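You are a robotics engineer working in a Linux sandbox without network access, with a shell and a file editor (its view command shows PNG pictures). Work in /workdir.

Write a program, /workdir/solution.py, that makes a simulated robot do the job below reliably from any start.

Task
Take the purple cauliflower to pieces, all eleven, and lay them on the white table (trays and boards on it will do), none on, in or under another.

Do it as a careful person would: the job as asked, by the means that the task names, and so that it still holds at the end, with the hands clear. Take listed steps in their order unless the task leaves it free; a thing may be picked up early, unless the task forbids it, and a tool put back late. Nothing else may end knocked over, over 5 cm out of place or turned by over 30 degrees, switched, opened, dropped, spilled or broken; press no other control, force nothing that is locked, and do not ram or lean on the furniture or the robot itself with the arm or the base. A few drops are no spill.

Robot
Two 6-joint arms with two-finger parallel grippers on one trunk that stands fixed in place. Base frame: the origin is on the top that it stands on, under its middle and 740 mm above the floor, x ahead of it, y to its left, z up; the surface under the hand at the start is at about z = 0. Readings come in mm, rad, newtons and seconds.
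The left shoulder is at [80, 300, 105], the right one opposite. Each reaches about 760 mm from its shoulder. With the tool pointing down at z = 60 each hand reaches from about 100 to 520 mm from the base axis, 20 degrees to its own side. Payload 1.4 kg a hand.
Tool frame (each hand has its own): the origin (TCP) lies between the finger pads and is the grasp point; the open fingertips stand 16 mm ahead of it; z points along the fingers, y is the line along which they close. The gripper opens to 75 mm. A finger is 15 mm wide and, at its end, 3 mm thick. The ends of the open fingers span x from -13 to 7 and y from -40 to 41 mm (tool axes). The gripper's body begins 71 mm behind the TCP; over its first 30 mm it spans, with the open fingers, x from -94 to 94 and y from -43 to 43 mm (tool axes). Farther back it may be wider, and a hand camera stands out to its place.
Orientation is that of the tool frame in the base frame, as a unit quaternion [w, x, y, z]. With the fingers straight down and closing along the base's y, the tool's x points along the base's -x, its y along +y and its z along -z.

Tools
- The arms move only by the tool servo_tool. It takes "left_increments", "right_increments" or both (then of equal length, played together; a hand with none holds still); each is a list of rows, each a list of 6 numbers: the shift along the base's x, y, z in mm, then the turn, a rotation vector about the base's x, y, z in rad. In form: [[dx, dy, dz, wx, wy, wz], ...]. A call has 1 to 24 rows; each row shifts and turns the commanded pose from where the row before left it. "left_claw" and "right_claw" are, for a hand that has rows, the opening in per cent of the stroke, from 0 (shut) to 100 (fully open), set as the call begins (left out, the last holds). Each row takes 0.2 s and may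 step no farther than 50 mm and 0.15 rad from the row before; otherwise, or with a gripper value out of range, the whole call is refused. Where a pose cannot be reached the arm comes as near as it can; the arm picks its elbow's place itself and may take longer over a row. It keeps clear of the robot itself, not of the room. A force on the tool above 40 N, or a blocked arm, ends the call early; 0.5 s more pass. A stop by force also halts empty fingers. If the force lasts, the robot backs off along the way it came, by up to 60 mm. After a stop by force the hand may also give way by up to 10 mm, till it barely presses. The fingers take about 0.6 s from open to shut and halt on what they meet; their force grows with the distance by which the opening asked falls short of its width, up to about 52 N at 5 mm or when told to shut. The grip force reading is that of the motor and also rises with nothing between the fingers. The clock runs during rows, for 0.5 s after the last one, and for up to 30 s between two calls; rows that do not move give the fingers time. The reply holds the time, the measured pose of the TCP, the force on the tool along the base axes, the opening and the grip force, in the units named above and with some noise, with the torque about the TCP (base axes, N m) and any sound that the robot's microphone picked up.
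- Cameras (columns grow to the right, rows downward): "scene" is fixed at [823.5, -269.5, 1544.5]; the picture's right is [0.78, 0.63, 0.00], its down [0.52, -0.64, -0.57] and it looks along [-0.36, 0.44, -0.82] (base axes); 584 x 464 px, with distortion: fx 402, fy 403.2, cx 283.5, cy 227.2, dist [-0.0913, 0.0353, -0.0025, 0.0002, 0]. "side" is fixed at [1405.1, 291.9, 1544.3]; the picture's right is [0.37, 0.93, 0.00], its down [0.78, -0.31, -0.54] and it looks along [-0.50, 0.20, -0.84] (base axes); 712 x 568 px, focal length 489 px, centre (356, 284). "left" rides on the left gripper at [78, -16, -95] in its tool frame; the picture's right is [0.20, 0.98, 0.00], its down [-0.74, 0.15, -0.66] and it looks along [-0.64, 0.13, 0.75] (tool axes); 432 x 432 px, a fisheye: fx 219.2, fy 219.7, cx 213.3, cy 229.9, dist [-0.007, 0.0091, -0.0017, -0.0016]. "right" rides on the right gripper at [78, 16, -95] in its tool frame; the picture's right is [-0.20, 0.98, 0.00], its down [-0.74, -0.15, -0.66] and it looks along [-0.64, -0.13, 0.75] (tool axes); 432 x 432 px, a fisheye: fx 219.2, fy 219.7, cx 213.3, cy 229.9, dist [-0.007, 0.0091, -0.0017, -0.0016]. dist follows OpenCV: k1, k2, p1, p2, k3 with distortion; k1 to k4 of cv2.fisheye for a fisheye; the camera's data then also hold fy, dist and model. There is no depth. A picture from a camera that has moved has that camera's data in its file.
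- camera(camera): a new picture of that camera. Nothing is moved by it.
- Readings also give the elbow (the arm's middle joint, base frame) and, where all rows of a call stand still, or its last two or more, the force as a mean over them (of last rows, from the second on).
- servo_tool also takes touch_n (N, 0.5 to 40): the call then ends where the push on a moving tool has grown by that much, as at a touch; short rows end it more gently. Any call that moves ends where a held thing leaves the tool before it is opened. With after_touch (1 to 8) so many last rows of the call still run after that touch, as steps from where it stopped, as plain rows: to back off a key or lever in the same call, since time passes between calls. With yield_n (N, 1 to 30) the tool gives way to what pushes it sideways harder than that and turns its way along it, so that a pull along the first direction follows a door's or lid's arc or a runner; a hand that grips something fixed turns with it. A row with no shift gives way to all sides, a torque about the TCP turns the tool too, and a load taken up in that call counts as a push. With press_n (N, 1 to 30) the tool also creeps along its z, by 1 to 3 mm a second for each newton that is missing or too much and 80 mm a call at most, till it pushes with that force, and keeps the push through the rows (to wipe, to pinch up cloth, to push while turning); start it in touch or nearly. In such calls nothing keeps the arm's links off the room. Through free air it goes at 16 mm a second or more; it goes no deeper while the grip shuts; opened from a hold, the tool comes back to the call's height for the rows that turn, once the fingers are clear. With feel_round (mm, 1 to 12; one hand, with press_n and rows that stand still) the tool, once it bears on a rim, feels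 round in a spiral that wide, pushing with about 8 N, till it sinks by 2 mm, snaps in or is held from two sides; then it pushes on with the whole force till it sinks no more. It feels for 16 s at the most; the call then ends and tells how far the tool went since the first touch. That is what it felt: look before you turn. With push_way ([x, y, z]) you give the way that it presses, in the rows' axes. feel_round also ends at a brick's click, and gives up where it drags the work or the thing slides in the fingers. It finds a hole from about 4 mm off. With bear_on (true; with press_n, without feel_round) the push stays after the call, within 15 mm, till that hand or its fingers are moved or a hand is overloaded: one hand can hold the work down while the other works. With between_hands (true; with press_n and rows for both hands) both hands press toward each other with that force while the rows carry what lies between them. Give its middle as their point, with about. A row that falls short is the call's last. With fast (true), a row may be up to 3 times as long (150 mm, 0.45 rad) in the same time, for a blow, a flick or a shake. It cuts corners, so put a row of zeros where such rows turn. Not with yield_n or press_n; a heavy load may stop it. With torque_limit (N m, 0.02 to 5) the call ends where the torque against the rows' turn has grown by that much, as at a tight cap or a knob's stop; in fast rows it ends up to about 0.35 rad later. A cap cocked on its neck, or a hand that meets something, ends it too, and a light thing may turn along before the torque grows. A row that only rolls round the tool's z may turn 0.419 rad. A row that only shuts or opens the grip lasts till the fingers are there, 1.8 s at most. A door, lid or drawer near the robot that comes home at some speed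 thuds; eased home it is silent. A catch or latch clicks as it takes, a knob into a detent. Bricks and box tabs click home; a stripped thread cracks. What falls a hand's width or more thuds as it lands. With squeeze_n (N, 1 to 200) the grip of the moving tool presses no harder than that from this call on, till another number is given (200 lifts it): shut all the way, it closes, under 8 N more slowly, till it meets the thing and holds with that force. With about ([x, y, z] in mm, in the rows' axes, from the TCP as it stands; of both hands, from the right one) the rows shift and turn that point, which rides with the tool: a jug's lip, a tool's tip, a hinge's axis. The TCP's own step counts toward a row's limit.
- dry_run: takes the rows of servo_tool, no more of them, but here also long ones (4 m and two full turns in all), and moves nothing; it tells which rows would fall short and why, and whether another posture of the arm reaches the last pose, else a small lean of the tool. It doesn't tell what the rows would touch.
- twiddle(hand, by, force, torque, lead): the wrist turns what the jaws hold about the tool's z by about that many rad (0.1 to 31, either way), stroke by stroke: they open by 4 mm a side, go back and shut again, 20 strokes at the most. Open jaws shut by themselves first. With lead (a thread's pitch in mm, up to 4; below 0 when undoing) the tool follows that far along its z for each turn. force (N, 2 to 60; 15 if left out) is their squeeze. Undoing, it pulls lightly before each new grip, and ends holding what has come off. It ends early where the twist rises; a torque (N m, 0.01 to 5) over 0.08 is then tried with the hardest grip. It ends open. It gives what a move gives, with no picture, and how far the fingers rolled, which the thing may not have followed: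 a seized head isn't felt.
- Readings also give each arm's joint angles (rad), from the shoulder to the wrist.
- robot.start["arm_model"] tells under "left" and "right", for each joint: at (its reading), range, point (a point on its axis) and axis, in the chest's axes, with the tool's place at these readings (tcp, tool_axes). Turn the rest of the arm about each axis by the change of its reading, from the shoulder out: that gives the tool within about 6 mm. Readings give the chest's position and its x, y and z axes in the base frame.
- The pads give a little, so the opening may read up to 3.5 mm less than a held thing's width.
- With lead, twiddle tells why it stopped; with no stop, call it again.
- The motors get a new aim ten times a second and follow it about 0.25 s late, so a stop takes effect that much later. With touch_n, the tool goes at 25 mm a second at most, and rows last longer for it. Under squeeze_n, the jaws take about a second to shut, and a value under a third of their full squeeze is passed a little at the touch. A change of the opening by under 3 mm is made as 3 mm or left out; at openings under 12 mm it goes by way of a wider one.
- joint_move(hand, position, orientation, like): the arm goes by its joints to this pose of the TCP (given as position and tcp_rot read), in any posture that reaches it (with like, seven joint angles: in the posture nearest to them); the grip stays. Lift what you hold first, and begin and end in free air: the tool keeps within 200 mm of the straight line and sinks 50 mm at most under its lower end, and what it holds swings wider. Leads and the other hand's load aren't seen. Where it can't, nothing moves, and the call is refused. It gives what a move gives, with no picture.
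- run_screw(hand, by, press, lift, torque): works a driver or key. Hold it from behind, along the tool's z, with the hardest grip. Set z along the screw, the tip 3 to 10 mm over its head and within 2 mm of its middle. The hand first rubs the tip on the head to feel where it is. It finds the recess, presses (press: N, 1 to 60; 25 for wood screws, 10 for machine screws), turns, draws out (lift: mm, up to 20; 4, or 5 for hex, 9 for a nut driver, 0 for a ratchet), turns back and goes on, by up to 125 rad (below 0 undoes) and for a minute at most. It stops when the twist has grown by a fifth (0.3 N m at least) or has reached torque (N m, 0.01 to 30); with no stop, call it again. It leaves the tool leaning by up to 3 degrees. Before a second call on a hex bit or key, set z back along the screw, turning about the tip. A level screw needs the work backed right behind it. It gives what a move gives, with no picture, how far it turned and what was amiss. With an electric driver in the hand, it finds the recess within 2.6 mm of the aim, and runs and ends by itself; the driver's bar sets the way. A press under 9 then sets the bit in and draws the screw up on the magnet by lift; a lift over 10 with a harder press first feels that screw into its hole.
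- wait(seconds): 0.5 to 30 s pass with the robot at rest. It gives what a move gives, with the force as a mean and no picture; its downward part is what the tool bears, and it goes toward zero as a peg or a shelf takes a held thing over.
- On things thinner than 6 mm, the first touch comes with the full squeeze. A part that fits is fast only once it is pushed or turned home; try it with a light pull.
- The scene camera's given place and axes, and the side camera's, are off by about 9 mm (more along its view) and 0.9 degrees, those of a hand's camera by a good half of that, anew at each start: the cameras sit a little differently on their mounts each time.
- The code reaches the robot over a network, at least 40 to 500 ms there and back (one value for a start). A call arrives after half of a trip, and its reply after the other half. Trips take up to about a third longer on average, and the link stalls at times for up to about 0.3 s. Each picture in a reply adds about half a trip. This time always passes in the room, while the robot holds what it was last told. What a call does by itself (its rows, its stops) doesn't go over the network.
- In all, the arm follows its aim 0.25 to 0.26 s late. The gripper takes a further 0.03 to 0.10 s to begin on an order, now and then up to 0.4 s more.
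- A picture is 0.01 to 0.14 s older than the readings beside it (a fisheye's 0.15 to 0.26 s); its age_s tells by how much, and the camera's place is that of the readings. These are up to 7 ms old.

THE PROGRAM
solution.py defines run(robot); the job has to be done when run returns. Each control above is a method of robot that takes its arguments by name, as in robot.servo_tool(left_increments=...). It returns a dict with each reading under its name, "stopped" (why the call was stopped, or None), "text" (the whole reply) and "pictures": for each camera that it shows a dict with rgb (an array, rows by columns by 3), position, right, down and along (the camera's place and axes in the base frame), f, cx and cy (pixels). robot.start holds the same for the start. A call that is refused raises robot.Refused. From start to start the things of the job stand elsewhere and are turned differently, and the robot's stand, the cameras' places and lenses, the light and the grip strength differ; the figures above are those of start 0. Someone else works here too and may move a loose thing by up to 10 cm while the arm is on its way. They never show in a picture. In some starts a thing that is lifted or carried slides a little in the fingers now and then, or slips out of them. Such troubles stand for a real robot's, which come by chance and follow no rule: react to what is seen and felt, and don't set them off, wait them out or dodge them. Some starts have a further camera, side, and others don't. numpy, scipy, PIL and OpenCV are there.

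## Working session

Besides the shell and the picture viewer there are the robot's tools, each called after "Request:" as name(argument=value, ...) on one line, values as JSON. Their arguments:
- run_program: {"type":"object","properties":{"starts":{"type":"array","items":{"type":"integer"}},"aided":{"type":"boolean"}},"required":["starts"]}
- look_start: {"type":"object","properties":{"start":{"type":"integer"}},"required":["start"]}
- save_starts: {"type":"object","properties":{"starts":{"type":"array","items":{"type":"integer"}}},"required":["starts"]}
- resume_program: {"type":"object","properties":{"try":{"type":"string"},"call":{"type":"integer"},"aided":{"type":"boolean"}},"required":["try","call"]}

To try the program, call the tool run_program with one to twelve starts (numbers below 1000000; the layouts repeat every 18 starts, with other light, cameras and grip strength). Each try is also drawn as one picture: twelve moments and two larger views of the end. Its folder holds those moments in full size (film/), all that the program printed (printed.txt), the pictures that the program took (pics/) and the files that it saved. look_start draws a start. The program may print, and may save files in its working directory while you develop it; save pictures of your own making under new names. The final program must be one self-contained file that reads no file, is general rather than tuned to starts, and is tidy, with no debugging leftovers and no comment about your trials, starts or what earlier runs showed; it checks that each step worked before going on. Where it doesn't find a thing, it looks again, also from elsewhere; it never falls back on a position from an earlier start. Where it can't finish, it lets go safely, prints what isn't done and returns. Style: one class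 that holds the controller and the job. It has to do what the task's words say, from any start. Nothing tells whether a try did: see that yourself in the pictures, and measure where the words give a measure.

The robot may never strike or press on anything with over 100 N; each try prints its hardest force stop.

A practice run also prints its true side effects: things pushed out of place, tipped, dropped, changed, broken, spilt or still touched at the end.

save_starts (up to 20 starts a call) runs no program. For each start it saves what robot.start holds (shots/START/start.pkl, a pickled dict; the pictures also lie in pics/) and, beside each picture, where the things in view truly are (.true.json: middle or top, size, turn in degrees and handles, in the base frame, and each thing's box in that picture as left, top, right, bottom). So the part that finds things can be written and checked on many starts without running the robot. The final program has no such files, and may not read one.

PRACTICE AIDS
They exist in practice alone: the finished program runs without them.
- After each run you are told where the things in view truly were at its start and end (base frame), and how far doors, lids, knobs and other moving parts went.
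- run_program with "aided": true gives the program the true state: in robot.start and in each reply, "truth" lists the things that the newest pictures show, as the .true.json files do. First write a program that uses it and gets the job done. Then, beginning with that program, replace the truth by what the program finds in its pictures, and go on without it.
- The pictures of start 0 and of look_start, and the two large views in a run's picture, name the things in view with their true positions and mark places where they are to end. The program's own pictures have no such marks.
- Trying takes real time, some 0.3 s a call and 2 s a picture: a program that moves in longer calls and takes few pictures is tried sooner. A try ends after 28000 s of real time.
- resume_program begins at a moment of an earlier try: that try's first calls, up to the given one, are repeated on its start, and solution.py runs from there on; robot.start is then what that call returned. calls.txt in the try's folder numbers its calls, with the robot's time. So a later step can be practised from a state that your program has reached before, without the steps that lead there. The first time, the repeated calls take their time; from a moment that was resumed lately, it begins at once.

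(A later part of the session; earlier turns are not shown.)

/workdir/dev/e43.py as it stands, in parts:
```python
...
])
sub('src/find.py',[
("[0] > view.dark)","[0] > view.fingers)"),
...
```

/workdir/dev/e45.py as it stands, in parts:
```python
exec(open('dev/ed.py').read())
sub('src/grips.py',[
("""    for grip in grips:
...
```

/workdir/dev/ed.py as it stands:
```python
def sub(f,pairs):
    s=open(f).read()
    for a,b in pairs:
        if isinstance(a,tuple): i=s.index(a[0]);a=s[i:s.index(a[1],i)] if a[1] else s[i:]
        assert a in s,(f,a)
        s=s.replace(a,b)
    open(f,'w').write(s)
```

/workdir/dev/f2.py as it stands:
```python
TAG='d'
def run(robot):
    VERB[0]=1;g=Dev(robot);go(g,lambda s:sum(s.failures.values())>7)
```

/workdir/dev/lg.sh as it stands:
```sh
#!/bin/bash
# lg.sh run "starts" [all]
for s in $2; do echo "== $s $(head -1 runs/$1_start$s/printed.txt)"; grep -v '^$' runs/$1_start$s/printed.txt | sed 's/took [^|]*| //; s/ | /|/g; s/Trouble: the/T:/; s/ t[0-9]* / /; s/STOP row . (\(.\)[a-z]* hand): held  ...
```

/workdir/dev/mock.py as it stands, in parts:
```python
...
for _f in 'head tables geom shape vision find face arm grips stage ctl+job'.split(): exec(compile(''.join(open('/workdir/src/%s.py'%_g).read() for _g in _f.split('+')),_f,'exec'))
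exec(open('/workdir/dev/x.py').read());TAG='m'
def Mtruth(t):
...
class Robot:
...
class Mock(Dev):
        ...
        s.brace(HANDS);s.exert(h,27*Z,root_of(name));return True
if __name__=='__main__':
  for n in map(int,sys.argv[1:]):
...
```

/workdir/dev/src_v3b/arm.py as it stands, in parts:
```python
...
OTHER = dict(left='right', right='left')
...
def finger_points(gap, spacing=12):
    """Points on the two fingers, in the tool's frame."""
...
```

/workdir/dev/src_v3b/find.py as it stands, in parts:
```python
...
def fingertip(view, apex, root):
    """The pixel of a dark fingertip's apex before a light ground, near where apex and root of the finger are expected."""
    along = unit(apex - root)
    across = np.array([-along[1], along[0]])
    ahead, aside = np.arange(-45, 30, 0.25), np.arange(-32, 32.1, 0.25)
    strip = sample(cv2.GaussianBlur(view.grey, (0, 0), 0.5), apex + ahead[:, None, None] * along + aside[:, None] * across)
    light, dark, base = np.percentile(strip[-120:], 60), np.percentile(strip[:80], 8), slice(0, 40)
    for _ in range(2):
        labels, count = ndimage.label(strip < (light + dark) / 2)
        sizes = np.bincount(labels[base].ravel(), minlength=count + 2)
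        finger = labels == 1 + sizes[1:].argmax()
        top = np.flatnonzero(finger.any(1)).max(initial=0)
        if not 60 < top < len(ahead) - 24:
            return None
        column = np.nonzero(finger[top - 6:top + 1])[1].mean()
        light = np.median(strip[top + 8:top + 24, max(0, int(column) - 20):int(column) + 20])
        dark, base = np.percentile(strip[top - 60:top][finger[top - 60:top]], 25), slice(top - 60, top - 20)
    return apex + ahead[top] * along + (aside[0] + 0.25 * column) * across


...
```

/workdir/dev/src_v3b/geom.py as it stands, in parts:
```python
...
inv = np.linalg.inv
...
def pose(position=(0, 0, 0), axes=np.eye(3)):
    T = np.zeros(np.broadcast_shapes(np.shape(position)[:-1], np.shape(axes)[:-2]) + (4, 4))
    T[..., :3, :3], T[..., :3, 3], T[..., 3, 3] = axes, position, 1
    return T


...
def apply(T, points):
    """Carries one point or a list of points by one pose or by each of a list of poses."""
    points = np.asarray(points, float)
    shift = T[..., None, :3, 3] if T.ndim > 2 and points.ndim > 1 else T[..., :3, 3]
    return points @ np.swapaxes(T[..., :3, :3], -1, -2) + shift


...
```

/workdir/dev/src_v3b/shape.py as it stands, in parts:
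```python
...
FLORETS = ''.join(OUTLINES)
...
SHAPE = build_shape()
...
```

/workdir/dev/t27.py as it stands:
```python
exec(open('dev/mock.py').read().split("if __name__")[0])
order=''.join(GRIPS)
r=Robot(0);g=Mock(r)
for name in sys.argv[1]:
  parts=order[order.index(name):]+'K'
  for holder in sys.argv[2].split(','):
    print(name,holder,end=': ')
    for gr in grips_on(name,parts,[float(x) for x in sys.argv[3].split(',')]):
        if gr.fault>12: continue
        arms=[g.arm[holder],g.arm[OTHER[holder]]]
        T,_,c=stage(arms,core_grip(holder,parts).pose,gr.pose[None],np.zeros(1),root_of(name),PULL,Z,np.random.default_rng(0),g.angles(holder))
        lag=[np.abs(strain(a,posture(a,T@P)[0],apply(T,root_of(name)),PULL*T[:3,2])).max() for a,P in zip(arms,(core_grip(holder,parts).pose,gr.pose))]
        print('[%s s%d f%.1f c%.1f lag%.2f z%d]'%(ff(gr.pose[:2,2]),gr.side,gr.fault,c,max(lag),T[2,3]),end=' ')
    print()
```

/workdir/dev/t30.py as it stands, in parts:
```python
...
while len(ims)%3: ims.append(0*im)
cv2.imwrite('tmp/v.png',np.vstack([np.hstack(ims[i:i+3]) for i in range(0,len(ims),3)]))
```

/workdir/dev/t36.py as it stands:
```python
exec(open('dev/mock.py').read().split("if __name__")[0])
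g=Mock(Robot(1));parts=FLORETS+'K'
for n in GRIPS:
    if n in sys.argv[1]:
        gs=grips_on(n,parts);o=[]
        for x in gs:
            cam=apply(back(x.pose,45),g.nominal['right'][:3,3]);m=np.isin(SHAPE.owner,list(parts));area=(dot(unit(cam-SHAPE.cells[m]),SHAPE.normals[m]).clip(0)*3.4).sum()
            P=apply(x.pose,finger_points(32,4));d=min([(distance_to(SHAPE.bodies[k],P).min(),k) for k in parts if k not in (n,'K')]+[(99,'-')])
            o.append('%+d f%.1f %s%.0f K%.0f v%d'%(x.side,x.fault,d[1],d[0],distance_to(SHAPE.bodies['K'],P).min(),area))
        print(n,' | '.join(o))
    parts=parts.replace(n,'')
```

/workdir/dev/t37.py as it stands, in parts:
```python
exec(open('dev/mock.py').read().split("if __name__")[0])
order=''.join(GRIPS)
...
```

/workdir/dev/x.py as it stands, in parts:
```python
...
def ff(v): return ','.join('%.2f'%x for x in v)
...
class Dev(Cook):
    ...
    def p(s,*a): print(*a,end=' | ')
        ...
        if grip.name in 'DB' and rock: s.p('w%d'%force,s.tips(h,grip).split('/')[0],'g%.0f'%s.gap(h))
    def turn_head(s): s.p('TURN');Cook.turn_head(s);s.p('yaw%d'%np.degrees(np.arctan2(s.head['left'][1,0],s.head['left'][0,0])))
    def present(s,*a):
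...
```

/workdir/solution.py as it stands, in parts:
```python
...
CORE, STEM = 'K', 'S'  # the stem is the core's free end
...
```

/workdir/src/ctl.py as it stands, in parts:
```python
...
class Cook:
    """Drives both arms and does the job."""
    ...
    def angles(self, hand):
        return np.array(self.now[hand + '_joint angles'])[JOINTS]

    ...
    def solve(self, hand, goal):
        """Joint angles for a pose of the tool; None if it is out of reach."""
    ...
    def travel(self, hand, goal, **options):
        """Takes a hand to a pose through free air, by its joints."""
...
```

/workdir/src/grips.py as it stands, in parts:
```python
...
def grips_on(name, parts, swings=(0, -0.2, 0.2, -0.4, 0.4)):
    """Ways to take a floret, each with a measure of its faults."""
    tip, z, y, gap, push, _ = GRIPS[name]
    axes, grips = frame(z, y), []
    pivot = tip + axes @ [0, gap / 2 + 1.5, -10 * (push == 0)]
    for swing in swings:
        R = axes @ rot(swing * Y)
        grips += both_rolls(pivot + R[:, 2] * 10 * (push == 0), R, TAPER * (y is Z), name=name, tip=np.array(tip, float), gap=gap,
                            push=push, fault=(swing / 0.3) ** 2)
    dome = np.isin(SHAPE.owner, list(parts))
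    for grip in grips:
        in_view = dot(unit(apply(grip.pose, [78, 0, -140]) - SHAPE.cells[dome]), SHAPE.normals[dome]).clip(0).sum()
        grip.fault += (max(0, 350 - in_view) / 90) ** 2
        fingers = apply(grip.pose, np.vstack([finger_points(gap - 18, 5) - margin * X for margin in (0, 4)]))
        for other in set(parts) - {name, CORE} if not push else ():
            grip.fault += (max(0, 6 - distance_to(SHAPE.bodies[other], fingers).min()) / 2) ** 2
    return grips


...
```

```bash
cd /workdir && cat > dev/t38.py <<'E'
exec(open('dev/mock.py').read().split("if __name__")[0])
g=Mock(Robot(1))
def panel(grip,parts,title):
    # floret seen along the closing direction, thickness as colour; pad outline
    im=np.full((420,420,3),255,np.uint8);S=4
    P=apply(inv(grip.pose),SHAPE.cells);own=SHAPE.owner==grip.name
    def px(p): return (np.c_[p[:,0],p[:,2]]*S+[210,260]).astype(int)
    out=[]
    for sgn in (grip.side,-grip.side):
        im=np.full((420,420,3),255,np.uint8)
        d=sgn*P[:,1];top=d[own].max()
        idx=np.flatnonzero(own);idx=idx[np.argsort(d[idx])]
        B=apply(inv(grip.pose),SHAPE.bodies[grip.name].points);cv2.polylines(im,[cv2.convexHull(px(B))],True,(150,150,150),1)
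        for i,q in zip(idx,px(P[idx])):
            v=int(np.clip((top-d[i])*25,0,255));cv2.circle(im,tuple(q.tolist()),4,(v,v//2,255-v),-1)
        F=finger_points(0,2);F=F[F[:,2]>-30];cv2.polylines(im,[cv2.convexHull(px(F))],True,(0,160,0),2)
        z=inv(grip.pose)[:3,2];cv2.arrowedLine(im,(40,380),(int(40+30*z[0]),int(380+30*z[2])),(0,0,0),2)
        y=inv(grip.pose)[:3,1];cv2.arrowedLine(im,(100,380),(int(100+30*y[0]),int(380+30*y[2])),(0,120,255),2)
        cv2.putText(im,title+' s%d %s top%.0f'%(grip.side,'low' if sgn==grip.side else 'up',top),(5,18),0,.55,(0,0,0),1);out.append(im)
    return np.vstack(out)
ims=[]
for n in sys.argv[1]:
    for gr in grips_on(n,FLORETS+'K',(0,)): ims.append(panel(gr,'',n))
cv2.imwrite('tmp/v.png',np.hstack(ims))
E
python dev/t38.py IG
```

```text
(no output)
```

View /workdir/tmp/v.png

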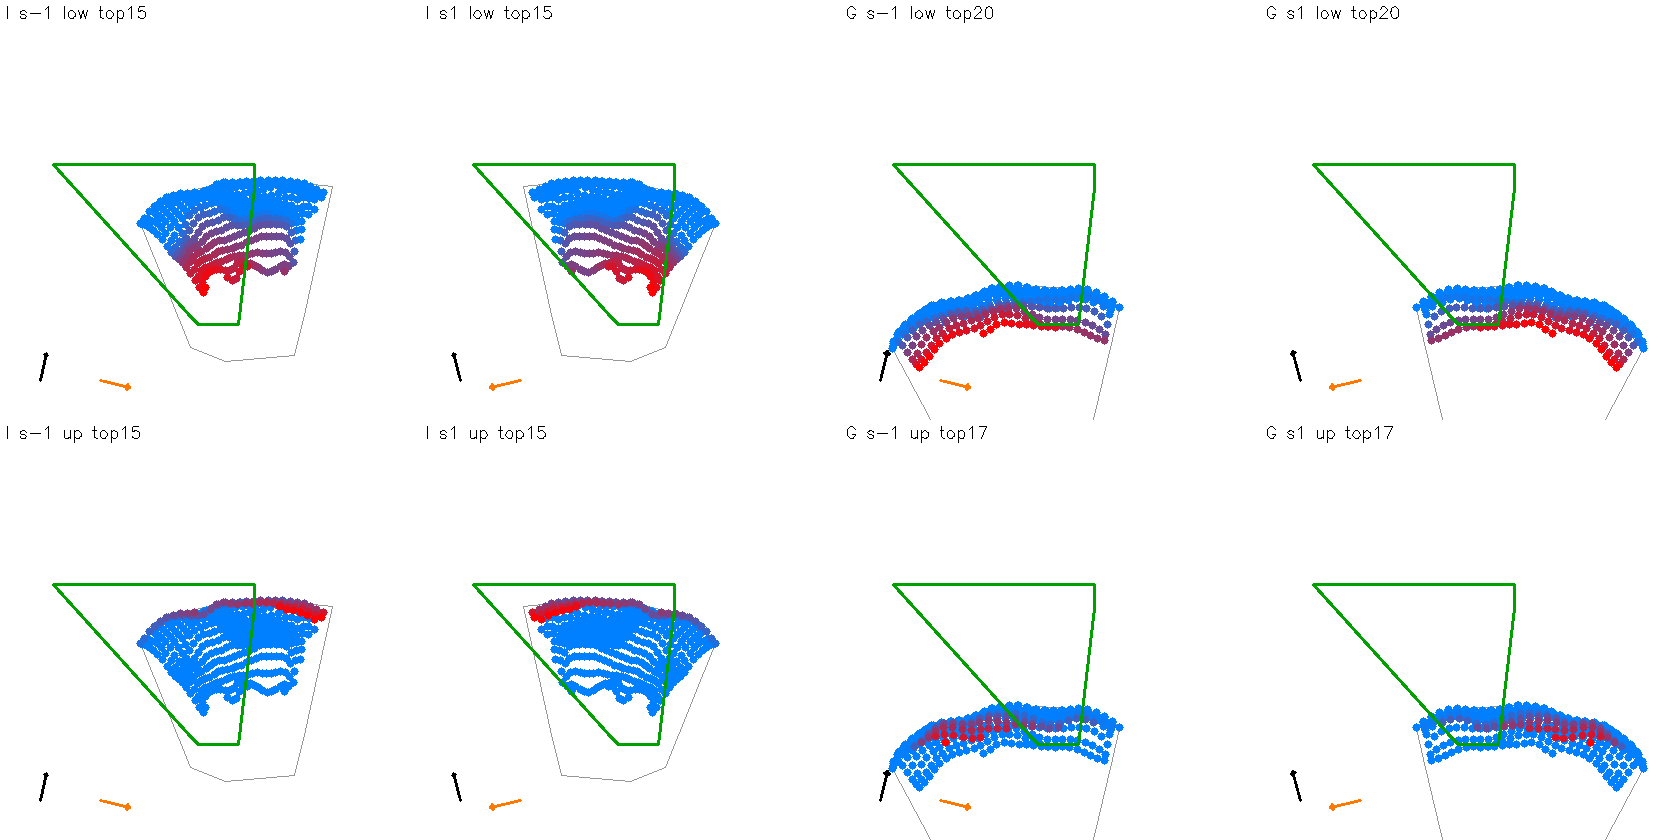

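```bash
cd /workdir && for n in J H; do for r in 126 133 134; do for d in runs/${r}_start*; do s=${d##*start}; W=300 bash dev/lg.sh $r $s all | grep -E "\|$n[lr] " | sed "s/^@[0-9]* \([A-K]*\):.*|\($n[lr] \)/$r $s \1 \2/; s/|new.*//; s/|lay.*//" | cut -c1-170; done; done; done; grep -n "J=(\|H=(" dev/src_v*/grips.py
```

```text
133 30 ACEFHJK Jr f5.6 s1|-15,-37,3/-15,-37,41 g35|BLOCKEDr|-(27:28) g35,35|T: floret does not come off
133 30 ACEFHJK Jr f2.4 s-1|-18,-34,7/-19,-34,47 g37|r0.36!|<pop>|+F23 (21:23) g34,35
133 31 ACEFHJK Jr f5.6 s1|-17,-37,2/-17,-37,40 g36|BLOCKEDr|-(21:23) g35,36|T: floret does not come off
133 31 ACEFHJK Jr f2.4 s-1|-20,-33,4/-20,-33,45 g38|r0.39!|<pop>|+F21 (19:22) g34,36
133 32 ACEFHJK Jr f5.6 s1|-18,-35,2/-18,-36,41 g36|BLOCKEDr|<pop>|+F19 (17:18) g34,35
133 33 ACEFHJK Jr f5.6 s1|-16,-37,5/-16,-37,42 g34|<pop>|+F25 (23:23) g33,34
133 35 ACEFHJK Jr f5.6 s1|-20,-34,4/-20,-34,44 g37|LEFTr|<pop, thud>|+F19 (17:20) g18,36
133 37 ACEFHJK Jr f5.6 s1|-18,-37,3/-18,-37,41 g35|BLOCKEDr|-(25:26) g39,36|T: floret does not come off
133 37 ACEFHJK Jr f2.4 s-1|-18,-33,7/-18,-33,45 g34|r0.40!|<pop>|+F21 (19:22) g33,36|STOP row 16 (right hand): held thing left tool|<thud>|T: arm was stopped on its way
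133 40 ACEFHJK Jr f5.6 s1|-13,-36,3/-13,-36,40 g35|<pop>|+F27 (25:26) g34,35
133 41 ACEFHJK Jr f5.6 s1|-17,-36,3/-17,-36,42 g35|<pop>|+F19 (17:19) g33,37
134 42 ACEFHJK Jr f0.0 s1|-20,-35,3/-20,-35,42 g36|g38|<pop, pop, thud>|+F23 (21:22) g33,35
134 43 ACEFHJK Jr f0.0 s1|-25,-31,1/-26,-31,39 g35|g30|LEFTr|<pop, thud, thud>|+F19 (17:18) g0,36|T: floret slipped out of the fingers
134 43 ACEFHJK Jr f0.6 s1|T: fingers met nothing
134 43 ACEFHJK Jr f0.0 s1|T: fingers met nothing
134 43 ACEFHJK Jr f0.0 s1|T: fingers met nothing
134 43 ACEFHJK Jr f3.3 s1|r0.45 27,12,7 4° |r0.35!|r0.33!|-21,-37,-5/-20,-36,32 g34|g33|-(26:29) g29,36|T: floret does not come off
134 43 ACEFHJK Jr f0.8 s1|T: fingers met nothing
134 43 ACEFHJK Jr f0.0 s1|r0.38!|T: fingers met nothing
134 43 ACEFHJK Jr f0.8 s1|T: fingers met nothing
134 44 ACEFHJK Jl f0.4 s-1|-23,-34,5/-23,-34,36 g29|g25|<pop, thud>|+F23 (21:23) g12,36
134 45 ACEFHJK Jr f0.0 s1|-23,-34,3/-23,-34,43 g37|g36|LEFTr|<pop, pop, thud, thud>|+F25 (23:24) g0,36|T: floret slipped out of the fingers
134 45 ACEFHJK Jr f0.8 s1|CENSUS ACEFJK|T: fingers met nothing
134 45 ACEFJK Jr f0.4 s1|T: fingers met nothing
134 45 ACEFJK Jr f0.4 s1|T: fingers met nothing
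134 45 ACEFJK Jr f0.4 s1|r0.39!|T: fingers met nothing
134 45 ACEFJK Jr f0.4 s1|-23,-33,0/-23,-33,16 g12|T: grip is too shallow
134 46 ACEFHJK Jr f0.0 s1|-23,-32,0/-24,-32,38 g35|g30|LEFTr|<pop, thud>|+F19 (17:21) g0,36|T: floret slipped out of the fingers
134 46 ACEFHJK Jr f0.0 s1|T: fingers met nothing
134 46 ACEFHJK Jr f0.0 s1|T: fingers met nothing
134 46 ACEFHJK Jr f1.0 s-1|-21,-34,4/-21,-34,46 g39|g37|Trouble: a pose is out of reach
134 46 ACEFHJK Jr f1.0 s-1|r0.65 -40,7,5 4° |CENSUS ACEFHK|T: head is not as it was
134 47 ACEFHJK Jr f0.0 s1|-24,-33,2/-24,-33,39 g34|g31|LEFTr|<pop>|+F19 (17:18) g0,34|T: floret slipped out of the fingers
134 47 ACEFHJK Jr f0.0 s1|T: fingers met nothing
134 47 ACEFHJK Jr f0.8 s1|T: fingers met nothing
134 47 ACEFHJK Jr f0.0 s1|T: fingers met nothing
134 47 ACEFHJK Jr f0.6 s1|CENSUS ACEFHK|T: head is not as it was
134 48 ACEFHJK Jl f0.4 s-1|-17,-39,5/-18,-38,44 g36|g33|<pop>|+F23 (21:20) g33,35
134 49 ACEFHJK Jr f0.0 s1|-25,-32,3/-26,-31,35 g29|g30|LEFTr|<pop>|+F21 (19:21) g0,36|T: floret slipped out of the fingers
134 49 ACEFHJK Jr f0.0 s1|T: fingers met nothing
134 49 ACEFHJK Jr f0.8 s1|T: fingers met nothing
134 49 ACEFHJK Jr f0.6 s1|CENSUS ACEFHK|T: head is not as it was
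134 50 ACEFHJK Jr f0.6 s1|r0.40!|-20,-37,5/-20,-37,44 g36|g34|SECURE|HOLD 0.45 -2,-2,0 1,1,-2° g34.4|l0.41!|HOLD 0.41 -1,-1,0 0,0,0° g34.4|<pop>|+F21 (19:20) g33,34
134 51 ACEFHJK Jr f0.0 s1|-22,-34,3/-22,-34,42 g35|g33|LEFTr|<pop, thud>|+F21 (19:20) g0,36|T: floret slipped out of the fingers
134 51 ACEFHJK Jr f0.0 s1|T: fingers met nothing
134 51 ACEFHJK Jr f0.0 s1|T: fingers met nothing
134 52 ACEFHJK Jr f0.0 s1|-24,-32,2/-25,-32,36 g30|g28|LEFTr|<pop, thud, thud>|+F19 (17:20) g0,36|T: floret slipped out of the fingers
134 52 ACEFHJK Jr f0.0 s1|CENSUS ACEFHK|T: head is not as it was
134 53 ACEFHJK Jr f0.6 s1|-23,-34,0/-23,-33,37 g35|g30|LEFTr|<pop, thud>|+F21 (19:21) g0,36|T: floret slipped out of the fingers
134 53 ACEFHJK Jr f0.6 s1|CENSUS ACEFHK|T: head is not as it was
133 30 ACEFHK Hr f0.0 s-1|-4,-43,1/-4,-43,57 g52|r0.34!|-(25:29) g52,35|T: floret does not come off
133 30 ACEFHK Hr f0.4 s1|-7,-42,4/-7,-41,48 g41|<pop>|+F19 (17:19) g38,35
133 31 ACEFHK Hr f0.0 s-1|<pop>|-2,-43,4/-3,-43,53 g46|<thud>|<pop>|+F21 (19:23) g39,34
133 32 ACEFHK Hr f0.4 s1|-2,-44,4/-1,-45,49 g42|<pop>|+F21 (19:21) g39,35
133 33 ACEFHK Hr f0.4 s1|-6,-42,5/-5,-42,49 g41|<pop>|+F21 (19:21) g38,34
133 35 ACEFHK Hr f0.4 s1|-5,-42,5/-5,-42,49 g41|<pop>|+F21 (19:21) g38,36
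133 37 ACEFHK Hr f0.0 s-1|-5,-43,3/-6,-42,58 g52|<pop>|<pop, thud>|+F25 (23:24) g38,35
133 40 ACEFHK Hr f0.4 s1|-4,-42,1/-3,-42,45 g41|<pop>|+F19 (17:20) g38,35
133 41 ACEFHK Hr f0.4 s1|r0.34!|T: head is not where it was
133 41 ACEFHK Hr f0.4 s1|r0.34!|r0.41!|-5,-43,2/-5,-43,48 g42|r0.34!|<pop>|+F21 (19:21) g38,36
134 42 ACEFHK Hr f0.4 s-1|r0.29!|r0.34!|-10,-36,4/-11,-36,32 g24|g22|<pop, thud>|+F23 (21:20) g0,35|T: floret slipped out of the fingers
134 42 ACEFHK Hr f0.0 s-1|r0.00!|T: head is not where it was
134 42 ACEFHK Hr f0.0 s-1|r0.00!|T: head is not where it was
134 42 ACEFHK Hr f0.4 s-1|r0.39!|T: head is not where it was
134 44 ACEFHK Hl f0.4 s-1|-7,-44,1/-7,-45,47 g43|g38|<pop>|+F21 (19:21) g38,36
134 46 ACEFHK Hr f0.0 s-1|-6,-43,3/-6,-43,47 g40|g38|SECURE|l0.41!|HOLD 0.41 0,-2,-1 1,0,0° g37.1|hold 0.45 0,-2,-1 1,-1,-1° g37.0|<pop>|+F19 (17:21) g38,37
134 47 ACEFHK Hr f0.4 s-1|r0.37!|r0.34!|-7,-42,6/-7,-42,51 g42|g38|SECURE|HOLD 0.60 8,-3,-7 -1,1,0° g34.8|l0.59 -6,4,2 3° |HOLD 0.62 -5,-1,1 3,-2,-1° g35.0|<pop>|+F19 (17
134 48 ACEFHK Hl f0.0 s-1|-9,-42,2/-8,-43,47 g42|g38|SECURE|HOLD 0.53 7,0,0 -1,1,-1° g36.7|hold 0.52 0,1,0 1,0,-1° g37.7|<pop>|+F21 (19:19) g38,37
134 49 ACEFHK Hr f0.4 s-1|-8,-42,4/-7,-42,47 g40|g37|<pop>|+F21 (19:21) g37,36
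134 50 ACEFHK Hr f0.0 s1|r0.37!|-2,-44,3/-2,-44,48 g42|g39|<pop>|+F21 (19:21) g39,34
134 52 ACEFHK Hr f0.4 s-1|-10,-42,7/-11,-42,51 g41|g38|<pop>|+F21 (19:22) g38,36
134 53 ACEFHK Hr f0.0 s1|-6,-41,2/-6,-42,48 g43|g38|<pop>|+F21 (19:21) g38,36
dev/src_v2/grips.py:13:    J=([-26, -46, -13], [0.55, 0.72, -0.42], [0.16, 0.41, 0.9], 56, 0, 12),
dev/src_v2/grips.py:14:    H=([-18, -46, -13], [0.2, 0.95, -0.22], [0.05, 0.22, 0.97], 68, 0, 12),
dev/src_v3/grips.py:13:    J=([-23, -34, -10], [0.8, 0.6, 0], Z, 62, 0, 25),
dev/src_v3/grips.py:14:    H=([-7, -43, -9], [0.6, 0.8, 0], Z, 68, 0, 25),
dev/src_v3b/grips.py:17:    H=([3, -45.5, -10], [-0.1, 1, 0], Z, 68, 0, 25),
dev/src_v3b/grips.py:18:    J=([-14.5, -36.5, -10], [0.47, 0.88, 0], Z, 64, 0, 25))
```

```bash
cd /workdir && ls runs/136_start57 runs/136_start57/pics | head -20; sed -n 474,480p runs/136_start57/calls.txt | cut -c1-600; echo; sed -n 336,342p runs/136_start63/calls.txt | cut -c1-600; echo; sed -n 440,466p runs/136_start61/calls.txt | cut -c1-300
```

```text
runs/136_start57:
calls.txt
film
film.png
pics
printed.txt
solution.py

runs/136_start57/pics:
000_left.json
000_left.png
000_right.json
000_right.png
000_scene.json
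000_scene.png
000_side.json
000_side.png
004_left.json
004_left.png
006_left.json
474 948.0 s servo_tool
475 949.5 s servo_tool
476 951.6 s servo_tool
477 952.8 s servo_tool
478 954.9 s servo_tool
479 960.5 s servo_tool
480 961.5 s servo_tool

336 619.0 s camera
337 624.2 s servo_tool
338 625.4 s servo_tool
339 631.0 s servo_tool
340 631.1 s camera
341 631.7 s camera
342 637.4 s servo_tool

440 959.1 s camera
441 962.2 s servo_tool
442 963.6 s servo_tool
443 964.0 s camera
444 966.4 s servo_tool
445 967.8 s servo_tool
446 968.1 s camera
447 970.3 s servo_tool
448 972.0 s servo_tool
449 973.4 s servo_tool
450 975.3 s servo_tool
451 977.4 s servo_tool
452 979.3 s servo_tool
453 986.5 s servo_tool
454 988.4 s servo_tool
455 991.6 s servo_tool
456 993.5 s servo_tool
457 999.2 s servo_tool
458 999.6 s camera
459 1004.0 s servo_tool
460 1004.3 s camera
461 1008.4 s servo_tool
462 1010.0 s servo_tool
463 1011.5 s servo_tool
464 1017.0 s servo_tool
465 1017.4 s camera
466 1018.1 s camera
```

```bash
cd /workdir && sed -n 1,95p src/arm.py
```

```text
# ---------------------------------------------------------------- the arms

HANDS = ('left', 'right')
OTHER = dict(left='right', right='left')
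JOINTS = [0, 1, 3, 4, 5, 6]
STIFFNESS = np.array([80e3, 80e3, 80e3, 10e3, 10e3, 10e3])  # N mm for each rad that a joint is off its aim
TIP = np.array([2.0, 0, 16])
FLIP = pose(axes=rot(np.pi * Z))
POLE = np.array([10.0, 0])


def elbow_room(points):
    """How far points lie inside the space over the table that is free of walls, and from the robot's pole."""
    return np.min([700 - points[..., 0], 425 - np.abs(points[..., 1]), points[..., 0] + 190,
                   norm(points[..., :2] - POLE, axis=-1) - 55], 0).min(-1)


def make_arm(model, chest):
    axes = unit(np.array(model['axis'])[JOINTS]) @ chest[:3, :3].T
    points = apply(chest, np.array(model['point'])[JOINTS])
    tool = chest @ pose(model['tcp'], square(np.array(model['tool_axes']).T))
    wrist = points[5] + axes[5] * dot(points[4] - points[5], axes[5])
    arm = SimpleNamespace(
        home=np.array(model['at'])[JOINTS], limits=np.array(model['range'])[JOINTS].T, axes=axes, points=points, tool=tool,
        cross=np.array([np.cross(np.eye(3), axis) for axis in axes]), wrist=apply(inv(tool), wrist),
        lengths=norm(np.diff(np.vstack([points[1:4], wrist]), axis=0), axis=1))
    arm.zero = bearings(arm, tool)[0]
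    arm.signs = np.sign(np.diag(bearings(arm, forward(arm, arm.home + 0.1 * np.eye(6))[0])[0] - arm.zero))
    return arm


def forward(arm, angles):
    """The tool's pose, and a point and the direction of each joint's axis, for one posture or many."""
    change = (angles - arm.home)[..., None, None]
    turns = np.eye(3) + np.sin(change) * arm.cross + (1 - np.cos(change)) * (arm.cross @ arm.cross)
    R, shift, points, axes = np.eye(3), 0, np.empty(angles.shape + (3,)), np.empty(angles.shape + (3,))
    for i in range(6):
        points[..., i, :], axes[..., i, :] = R @ arm.points[i] + shift, R @ arm.axes[i]
        R = R @ turns[..., i, :, :]
        shift = points[..., i, :] - R @ arm.points[i]
    return pose(shift, R) @ arm.tool, points, axes


def joint_errors(arms, pairs, levels):
    """How far each joint of both arms stands off its reading, going by sightings of the head.

    The two sightings of a pair show it in one place, and those in levels show it upright on the board."""
    def misses(x):
        def seen(sight):
            return forward(arms[sight.hand], sight.angles + x.reshape(2, 6)[HANDS.index(sight.hand)])[0] @ sight.head
        found = [x / 0.04]
        for A, B in (map(seen, pair) for pair in pairs):
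            found += [(apply(A, [15, -20, 20]) - apply(B, [15, -20, 20])) / 5, rotvec(A @ inv(B)) / 0.035]
        for A in map(seen, levels):
            found += [(apply(A, [20, -30, 0]) - BOARD)[2:] / 4, A[:2, 2] / 0.02]
        return np.concatenate(found)

    return dict(zip(HANDS, least_squares(misses, np.zeros(12), loss='soft_l1', f_scale=2, x_scale=0.04).x.reshape(2, 6)))


def bearings(arm, T):
    """The six angles that a pose of the tool asks of an ideal arm, and how far the wrist is inside its reach."""
    wrist, z = apply(T, arm.wrist) - arm.points[0], T[..., :3, 2]
    ahead = unit(wrist * [1, 1, 0])
    aside = np.cross(Z, ahead)
    hand = unit(z - aside * dot(z, aside)[..., None])
    upper, fore, short = arm.lengths
    shoulder = arm.points[1] - arm.points[0]
    out = dot(wrist - short * hand, ahead) - norm(shoulder[:2])
    up = wrist[..., 2] - short * hand[..., 2] - shoulder[2]
    bend = np.arccos(np.clip((out ** 2 + up ** 2 - upper ** 2 - fore ** 2) / (2 * upper * fore), -1, 0.94))
    lift = np.arctan2(up, out) + np.arctan2(fore * np.sin(bend), upper + fore * np.cos(bend))
    pitch = np.arctan2(dot(hand, ahead), -hand[..., 2]) - lift + bend
    hinge = np.cross(aside, hand)
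    roll = np.arctan2(dot(T[..., :3, 1], hinge), dot(T[..., :3, 0], hinge))
    angles = [np.arctan2(ahead[..., 1], ahead[..., 0]), lift, bend, pitch, np.arcsin(dot(z, aside).clip(-1, 1)), roll]
    return np.stack(angles, -1), np.minimum(upper + fore - np.hypot(out, up), dot(wrist, ahead) - 100)


def posture(arm, T):
    """Rough joint angles for one pose or many, and how far inside their limits they lie."""
    angles, slack = bearings(arm, T)
    angles = arm.home + arm.signs * (angles - arm.zero)
    margin = np.minimum(angles - arm.limits[0], arm.limits[1] - angles) - [0, 0, 0, 0, 0.2, 0]
    return angles, np.minimum(margin.min(-1), (slack - 10) / 150)


def jacobian(T, points, axes):
    return np.vstack([np.cross(axes, T[:3, 3] - points).T, axes.T])


def inverse(arm, goal, angles, margin=0.03):
    """Joint angles for a pose of the tool, sought from the given ones; None if there are none."""
```

```bash
cd /workdir && python - <<'E'
exec(open('dev/ed.py').read())
sub('src/grips.py',[
(("    I=([-36","TAPER"),'''    I=([-36, -18, 19], [0.42, 0.25, -0.88], [0.9, 0.03, 0.43], 42, 5, 19),
    J=([-18.5, -35.5, -10], [0.62, 0.78, 0], Z, 62, 0, 28),
    H=([-7, -43, -9], [0.6, 0.8, 0], Z, 68, 0, 30),
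    E=([-5, -54, 39], [-0.36, 0.68, -0.64], [0.78, 0.59, 0.19], 58, 0, 12),
    F=([19.5, -47, -10], [0.02, 1, 0], Z, 58, 0, 23),
    C=([43, -35, -10], [-0.52, 0.85, 0], Z, 58, 0, 24),
    A=([56.5, -12, -10], [-0.97, 0.24, 0], Z, 52, 0, 19))
'''),
])
sub('src/find.py',[
("if not 60 < top < len(ahead) - 24:","if not 60 < top < len(ahead) - 24 or not finger[top - 60:top].any():"),
])
sub('dev/x.py',[
("    def turn_head(s):","""    def travel(s,h,goal,**o):
        q0=s.angles(h)
        try: Cook.travel(s,h,goal,**o)
        except Trouble as t:
            q=s.solve(h,goal);s.p('TRAVEL',h[0],ff(q0),'now',ff(s.angles(h)),'want',ff(q) if q is not None else None,'other',ff(s.angles(OTHER[h])),[l[:160] for l in s.now['text'].split('\\n') if not l.startswith(('left_','right_','chest','time'))][:3]);raise
    def turn_head(s):"""),
])
E
python dev/t36.py JHEFCA; (python dev/t27.py IJHEFCA left 0,-0.2,0.2 > tmp/t27l.txt 2>&1 &) ; python dev/t27.py IJHEFCA right 0,-0.2,0.2; sleep 3; cat tmp/t27l.txt
```

```text
J -1 f13.8 H1 K1 v1685 | +1 f12.7 H-2 K4 v3081 | -1 f12.1 H2 K1 v1382 | +1 f9.8 H-0 K4 v2963 | -1 f16.3 H-1 K1 v1984 | +1 f16.6 H-4 K3 v3190 | -1 f16.1 H1 K2 v1087 | +1 f12.3 H-1 K4 v2858 | -1 f26.4 H-4 K2 v2281 | +1 f26.1 H-6 K2 v3273
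H -1 f3.1 E10 K6 v702 | +1 f0.0 E8 K9 v3068 | -1 f6.6 E10 K7 v469 | +1 f0.4 E7 K9 v2808 | -1 f1.3 E11 K7 v983 | +1 f0.4 F8 K8 v3278 | -1 f11.1 E10 K7 v282 | +1 f1.8 E7 K9 v2508 | -1 f3.7 F6 K7 v1310 | +1 f5.0 F4 K7 v3478
E -1 f41.2 F-4 K20 v2378 | +1 f0.0 F8 K20 v3895 | -1 f23.6 F-2 K21 v1825 | +1 f0.4 F8 K21 v3761 | -1 f84.2 F-6 K20 v2931 | +1 f0.8 F5 K20 v3848 | -1 f12.5 F2 K20 v1319 | +1 f1.8 F7 K20 v3476 | -1 f139.5 F-11 K20 v3445 | +1 f4.6 F3 K20 v3596
F -1 f6.1 C10 K8 v468 | +1 f0.0 C8 K10 v3319 | -1 f9.9 C9 K8 v275 | +1 f0.4 C7 K11 v2943 | -1 f3.5 C9 K9 v696 | +1 f0.7 C5 K9 v3620 | -1 f13.8 C8 K8 v141 | +1 f1.8 C6 K11 v2518 | -1 f7.1 C4 K10 v978 | +1 f9.7 C-0 K8 v3809
C -1 f3.1 A10 K9 v691 | +1 f0.0 A8 K11 v3652 | -1 f7.4 A9 K9 v420 | +1 f0.4 A7 K12 v3577 | -1 f0.9 A10 K9 v1020 | +1 f0.4 A6 K9 v3555 | -1 f12.2 A9 K9 v226 | +1 f1.8 A6 K12 v3350 | -1 f2.9 A6 K10 v1434 | +1 f4.4 A2 K9 v3296
A -1 f0.0 -99 K9 v1469 | +1 f0.0 -99 K9 v1693 | -1 f0.7 -99 K8 v1052 | +1 f0.4 -99 K10 v2045 | -1 f0.4 -99 K10 v1866 | +1 f0.4 -99 K8 v1307 | -1 f4.9 -99 K8 v666 | +1 f1.8 -99 K11 v2313 | -1 f1.8 -99 K11 v2199 | +1 f2.3 -99 K8 v922
I right: [0.42,0.25 s-1 f0.0 c6.4 lag0.44 z225] [0.42,0.25 s1 f0.0 c5.1 lag0.44 z206] [0.44,0.05 s-1 f0.4 c5.5 lag0.44 z172] [0.44,0.05 s1 f0.4 c5.0 lag0.44 z185] [0.38,0.44 s-1 f0.4 c7.1 lag0.45 z236] [0.38,0.44 s1 f0.4 c5.5 lag0.43 z134] 
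J right: [0.50,0.87 s1 f9.8 c9.0 lag0.48 z235] 
H right: [0.84,0.55 s-1 f3.1 c7.8 lag0.47 z182] [0.29,0.96 s1 f0.0 c11.1 lag0.42 z372] [0.93,0.37 s-1 f6.6 c6.9 lag0.46 z149] [0.47,0.88 s1 f0.4 c10.5 lag0.47 z252] [0.71,0.70 s-1 f1.3 c9.9 lag0.48 z232] [0.09,1.00 s1 f0.4 c8.5 lag0.38 z365] 
E right: [-0.36,0.68 s1 f0.0 c4.6 lag0.29 z136] [-0.25,0.58 s1 f0.4 c4.3 lag0.28 z146] [-0.45,0.75 s1 f0.8 c4.9 lag0.30 z135] 
F right: [0.36,0.93 s-1 f6.1 c13.0 lag0.49 z366] [-0.32,0.95 s1 f0.0 c6.8 lag0.39 z244] [0.54,0.84 s-1 f9.9 c11.2 lag0.49 z299] [-0.13,0.99 s1 f0.4 c7.2 lag0.42 z257] [0.17,0.99 s-1 f3.5 c9.0 lag0.49 z301] [-0.51,0.86 s1 f0.7 c7.1 lag0.39 z303] 
C right: [-0.20,0.98 s-1 f3.1 c8.4 lag0.49 z150] [-0.78,0.62 s1 f0.0 c7.8 lag0.44 z253] [0.00,1.00 s-1 f7.4 c8.5 lag0.49 z214] [-0.64,0.77 s1 f0.4 c7.1 lag0.43 z286] [-0.39,0.92 s-1 f0.9 c8.2 lag0.48 z122] [-0.89,0.45 s1 f0.4 c10.2 lag0.46 z225] 
A right: [-0.83,0.56 s-1 f0.0 c6.1 lag0.44 z184] [-0.99,-0.11 s1 f0.0 c12.5 lag0.44 z583] [-0.70,0.71 s-1 f0.7 c6.7 lag0.44 z346] [-1.00,0.09 s1 f0.4 c12.2 lag0.43 z560] [-0.92,0.38 s-1 f0.4 c6.2 lag0.43 z191] [-0.95,-0.30 s1 f0.4 c13.5 lag0.43 z574] 
I left: [0.42,0.25 s-1 f0.0 c6.3 lag0.44 z251] [0.42,0.25 s1 f0.0 c4.5 lag0.25 z196] [0.44,0.05 s-1 f0.4 c6.1 lag0.38 z198] [0.44,0.05 s1 f0.4 c4.9 lag0.44 z145] [0.38,0.44 s-1 f0.4 c6.5 lag0.43 z248] [0.38,0.44 s1 f0.4 c4.6 lag0.25 z192] 
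J left: [0.50,0.87 s1 f9.8 c7.9 lag0.48 z144] 
H left: [0.84,0.55 s-1 f3.1 c8.6 lag0.45 z245] [0.29,0.96 s1 f0.0 c8.6 lag0.49 z191] [0.93,0.37 s-1 f6.6 c12.6 lag0.47 z203] [0.47,0.88 s1 f0.4 c8.3 lag0.48 z149] [0.71,0.70 s-1 f1.3 c7.2 lag0.43 z260] [0.09,1.00 s1 f0.4 c8.6 lag0.49 z205] 
E left: [-0.36,0.68 s1 f0.0 c6.4 lag0.44 z188] [-0.25,0.58 s1 f0.4 c5.7 lag0.31 z229] [-0.45,0.75 s1 f0.8 c6.8 lag0.46 z146] 
F left: [0.36,0.93 s-1 f6.1 c6.9 lag0.37 z256] [-0.32,0.95 s1 f0.0 c14.4 lag0.49 z364] [0.54,0.84 s-1 f9.9 c7.1 lag0.42 z300] [-0.13,0.99 s1 f0.4 c8.7 lag0.48 z319] [0.17,0.99 s-1 f3.5 c7.1 lag0.43 z251] [-0.51,0.86 s1 f0.7 c11.5 lag0.49 z272] 
C left: [-0.20,0.98 s-1 f3.1 c8.2 lag0.40 z383] [-0.78,0.62 s1 f0.0 c8.0 lag0.46 z168] [0.00,1.00 s-1 f7.4 c7.8 lag0.41 z325] [-0.64,0.77 s1 f0.4 c9.5 lag0.47 z200] [-0.39,0.92 s-1 f0.9 c10.6 lag0.46 z258] [-0.89,0.45 s1 f0.4 c6.3 lag0.45 z128] 
A left: [-0.83,0.56 s-1 f0.0 c9.1 lag0.48 z146] [-0.99,-0.11 s1 f0.0 c5.3 lag0.44 z115] [-0.70,0.71 s-1 f0.7 c6.3 lag0.45 z141] [-1.00,0.09 s1 f0.4 c5.4 lag0.43 z103] [-0.92,0.38 s-1 f0.4 c8.3 lag0.48 z118] [-0.95,-0.30 s1 f0.4 c5.3 lag0.44 z135] 
```

```bash
cd /workdir && python - <<'E'
exec(open('dev/ed.py').read())
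sub('src/grips.py',[
(("    J=([-18.5","    E=(["),'''    H=([-5.5, -43.5, -9], [0.45, 0.89, 0], Z, 68, 0, 30),
    J=([-14.5, -36.5, -10], [0.47, 0.88, 0], Z, 64, 0, 27),
'''),
])
s=open('dev/t36.py').read().replace("finger_points(32,4)","finger_points(dict(H=42,J=36,F=32,C=34).get(n,32),4)").replace("P=apply(x.pose,","P=apply(pose(Z*dict(H=-1.5,J=1.5).get(n,0))@x.pose,")
open('dev/t36.py','w').write(s)
E
python dev/t36.py HJ; (python dev/t27.py HJ left 0,-0.2,0.2 > tmp/t27l.txt 2>&1 &) ; python dev/t27.py HJ right 0,-0.2,0.2; sleep 3; cat tmp/t27l.txt
cat > dev/t39.py <<'E'
exec(open('dev/mock.py').read().split("if __name__")[0])
# top and bottom heights of the lower florets over x,y
for mode,f in (('top',np.max),('bottom',np.min)):
  print(mode);xs=np.arange(-36,20,4);print('     ',*['%4d'%x for x in xs])
  for y in range(-28,-76,-4):
    row=[]
    for x in xs:
        m=(np.abs(SHAPE.cells[:,0]-x)<2.2)&(np.abs(SHAPE.cells[:,1]-y)<2.2)&np.isin(SHAPE.owner,list('HJEF'))
        if m.any(): z=SHAPE.cells[m,2];i=np.argmax(z) if mode=='top' else np.argmin(z);row.append('%s%-3d'%(SHAPE.owner[m][i],z[i]))
        else: row.append('    ')
    print('%4d '%y,*row)
E
python dev/t39.py
```

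```text
H -1 f13.9 J-4 K5 v2106 | +1 f13.2 J-4 K7 v3439 | -1 f14.8 J-4 K4 v1783 | +1 f14.4 J-4 K8 v3303 | -1 f18.8 J-4 K6 v2423 | +1 f21.8 J-3 K5 v3582 | -1 f15.8 J-4 K5 v1453 | +1 f17.5 J-4 K7 v3156 | -1 f27.6 J-4 K7 v2719 | +1 f27.7 J-3 K5 v3747
J -1 f0.0 E17 K2 v1293 | +1 f0.0 E15 K4 v2477 | -1 f0.5 E16 K1 v1162 | +1 f0.4 E14 K4 v2178 | -1 f0.4 F13 K2 v1416 | +1 f0.4 F10 K2 v2797 | -1 f2.3 E15 K2 v1012 | +1 f1.8 E13 K4 v1923 | -1 f3.5 F6 K3 v1545 | +1 f2.4 F5 K2 v3143
H right: 
J right: [0.75,0.67 s-1 f0.0 c8.8 lag0.46 z199] [0.14,0.99 s1 f0.0 c8.3 lag0.41 z377] [0.86,0.51 s-1 f0.5 c6.5 lag0.45 z156] [0.33,0.94 s1 f0.4 c12.2 lag0.41 z340] [0.60,0.80 s-1 f0.4 c9.9 lag0.47 z271] [-0.06,1.00 s1 f0.4 c7.8 lag0.43 z315] 
H left: 
J left: [0.75,0.67 s-1 f0.0 c7.3 lag0.42 z261] [0.14,0.99 s1 f0.0 c8.1 lag0.48 z223] [0.86,0.51 s-1 f0.5 c8.0 lag0.44 z260] [0.33,0.94 s1 f0.4 c7.6 lag0.47 z159] [0.60,0.80 s-1 f0.4 c7.1 lag0.37 z301] [-0.06,1.00 s1 f0.4 c8.3 lag0.48 z265] 
top
       -36  -32  -28  -24  -20  -16  -12   -8   -4    0    4    8   12   16
 -28       J30                                                             
 -32  J26  J34                                                             
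 -36  J27  J34  J37                                                        
 -40  J22  J34  J41  J42                                                   
 -44  J23  J36  J42  J45  J46                                          E70 
 -48  J19  J37  J43  J45  J47  H50  H50                           E69  E69 
 -52  J11  J35  J43  J44  H44  H49  H53  H54  H55  H55  E58  E64  E67  E68 
 -56       J28  J38  J40  H44  H48  H51  H53  H55  H55  E56  E62  E65  E66 
 -60       J16  J30  J32  H40  H49  H51  H52  H52  H51  H52  E59  E63  E63 
 -64       J14  J22  J25  H34  H46  H49  H51  H51  H50  H50  H51  E54  E57 
 -68                 J11  H24  H37  H41  H46  H47  H47  H49  H49  H47  E46 
 -72                      H8   H17  H34  H39  H42  H44  H46  H47  H44  H42 
bottom
       -36  -32  -28  -24  -20  -16  -12   -8   -4    0    4    8   12   16
 -28       J25                                                             
 -32  J23  J25                                                             
 -36  J16  J18  J34                                                        
 -40  J9   J22  J34  J41                                                   
 -44  J9   J11  J36  J42  J46                                          E70 
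 -48  J10  J11  J38  J44  J45  H46  H50                           E66  E68 
 -52  J10  J9   J32  J42  J42  H44  H51  H54  H55  H55  H55  E61  E64  E67 
 -56       J8   J19  J32  J34  H44  H49  H52  H52  H52  H52  E55  E62  E65 
 -60       J8   J5   J3   H26  H40  H48  H51  H51  H51  H51  H51  E54  E57 
 -64       J10  J7   J2   J4   H24  H39  H43  H48  H48  H48  H50  H48  E46 
 -68                 J9   H4   H4   H25  H36  H41  H43  H46  H46  H44  F41 
 -72                      H8   H2   H16  H25  H31  H34  H38  H41  H38  H38 
```

```bash
cd /workdir && python - <<'E'
exec(open('dev/ed.py').read())
sub('src/grips.py',[
("for other in set(parts) - {name, CORE} if not push else ():","for other in set(parts) - {name, CORE, 'J'} if not push else ():  # J is too thin to be in the way"),
("H=([-5.5, -43.5, -9], [0.45, 0.89, 0]","H=([-5.5, -43.5, -9], [0.42, 0.91, 0]"),
])
E
python dev/t36.py H; (python dev/t27.py H left 0,-0.2,0.2 > tmp/t27l.txt 2>&1 &) ; python dev/t27.py H right 0,-0.2,0.2; sleep 3; cat tmp/t27l.txt; bash dev/b.sh f2.py; python -c "import ast;ast.parse(open('solution.py').read())"
```

```text
H -1 f1.0 J-4 K5 v2165 | +1 f1.0 J-3 K6 v3466 | -1 f2.1 J-4 K4 v1842 | +1 f1.3 J-4 K8 v3332 | -1 f8.3 J-4 K6 v2480 | +1 f11.9 J-3 K5 v3617 | -1 f3.4 J-4 K5 v1513 | +1 f5.0 J-4 K7 v3186 | -1 f15.3 J-4 K7 v2771 | +1 f15.2 F-3 K5 v3782
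H right: [0.70,0.71 s-1 f1.0 c10.0 lag0.48 z248] [0.08,1.00 s1 f1.0 c8.5 lag0.39 z394] [0.83,0.56 s-1 f2.1 c7.8 lag0.47 z185] [0.28,0.96 s1 f1.3 c11.1 lag0.42 z378] [0.55,0.84 s-1 f8.3 c11.0 lag0.48 z291] [-0.12,0.99 s1 f11.9 c7.6 lag0.43 z289] 
H left: [0.70,0.71 s-1 f1.0 c7.3 lag0.43 z269] [0.08,1.00 s1 f1.0 c8.7 lag0.49 z228] [0.83,0.56 s-1 f2.1 c8.5 lag0.45 z253] [0.28,0.96 s1 f1.3 c8.4 lag0.49 z185] [0.55,0.84 s-1 f8.3 c7.0 lag0.38 z307] [-0.12,0.99 s1 f11.9 c8.7 lag0.49 z290] 
```

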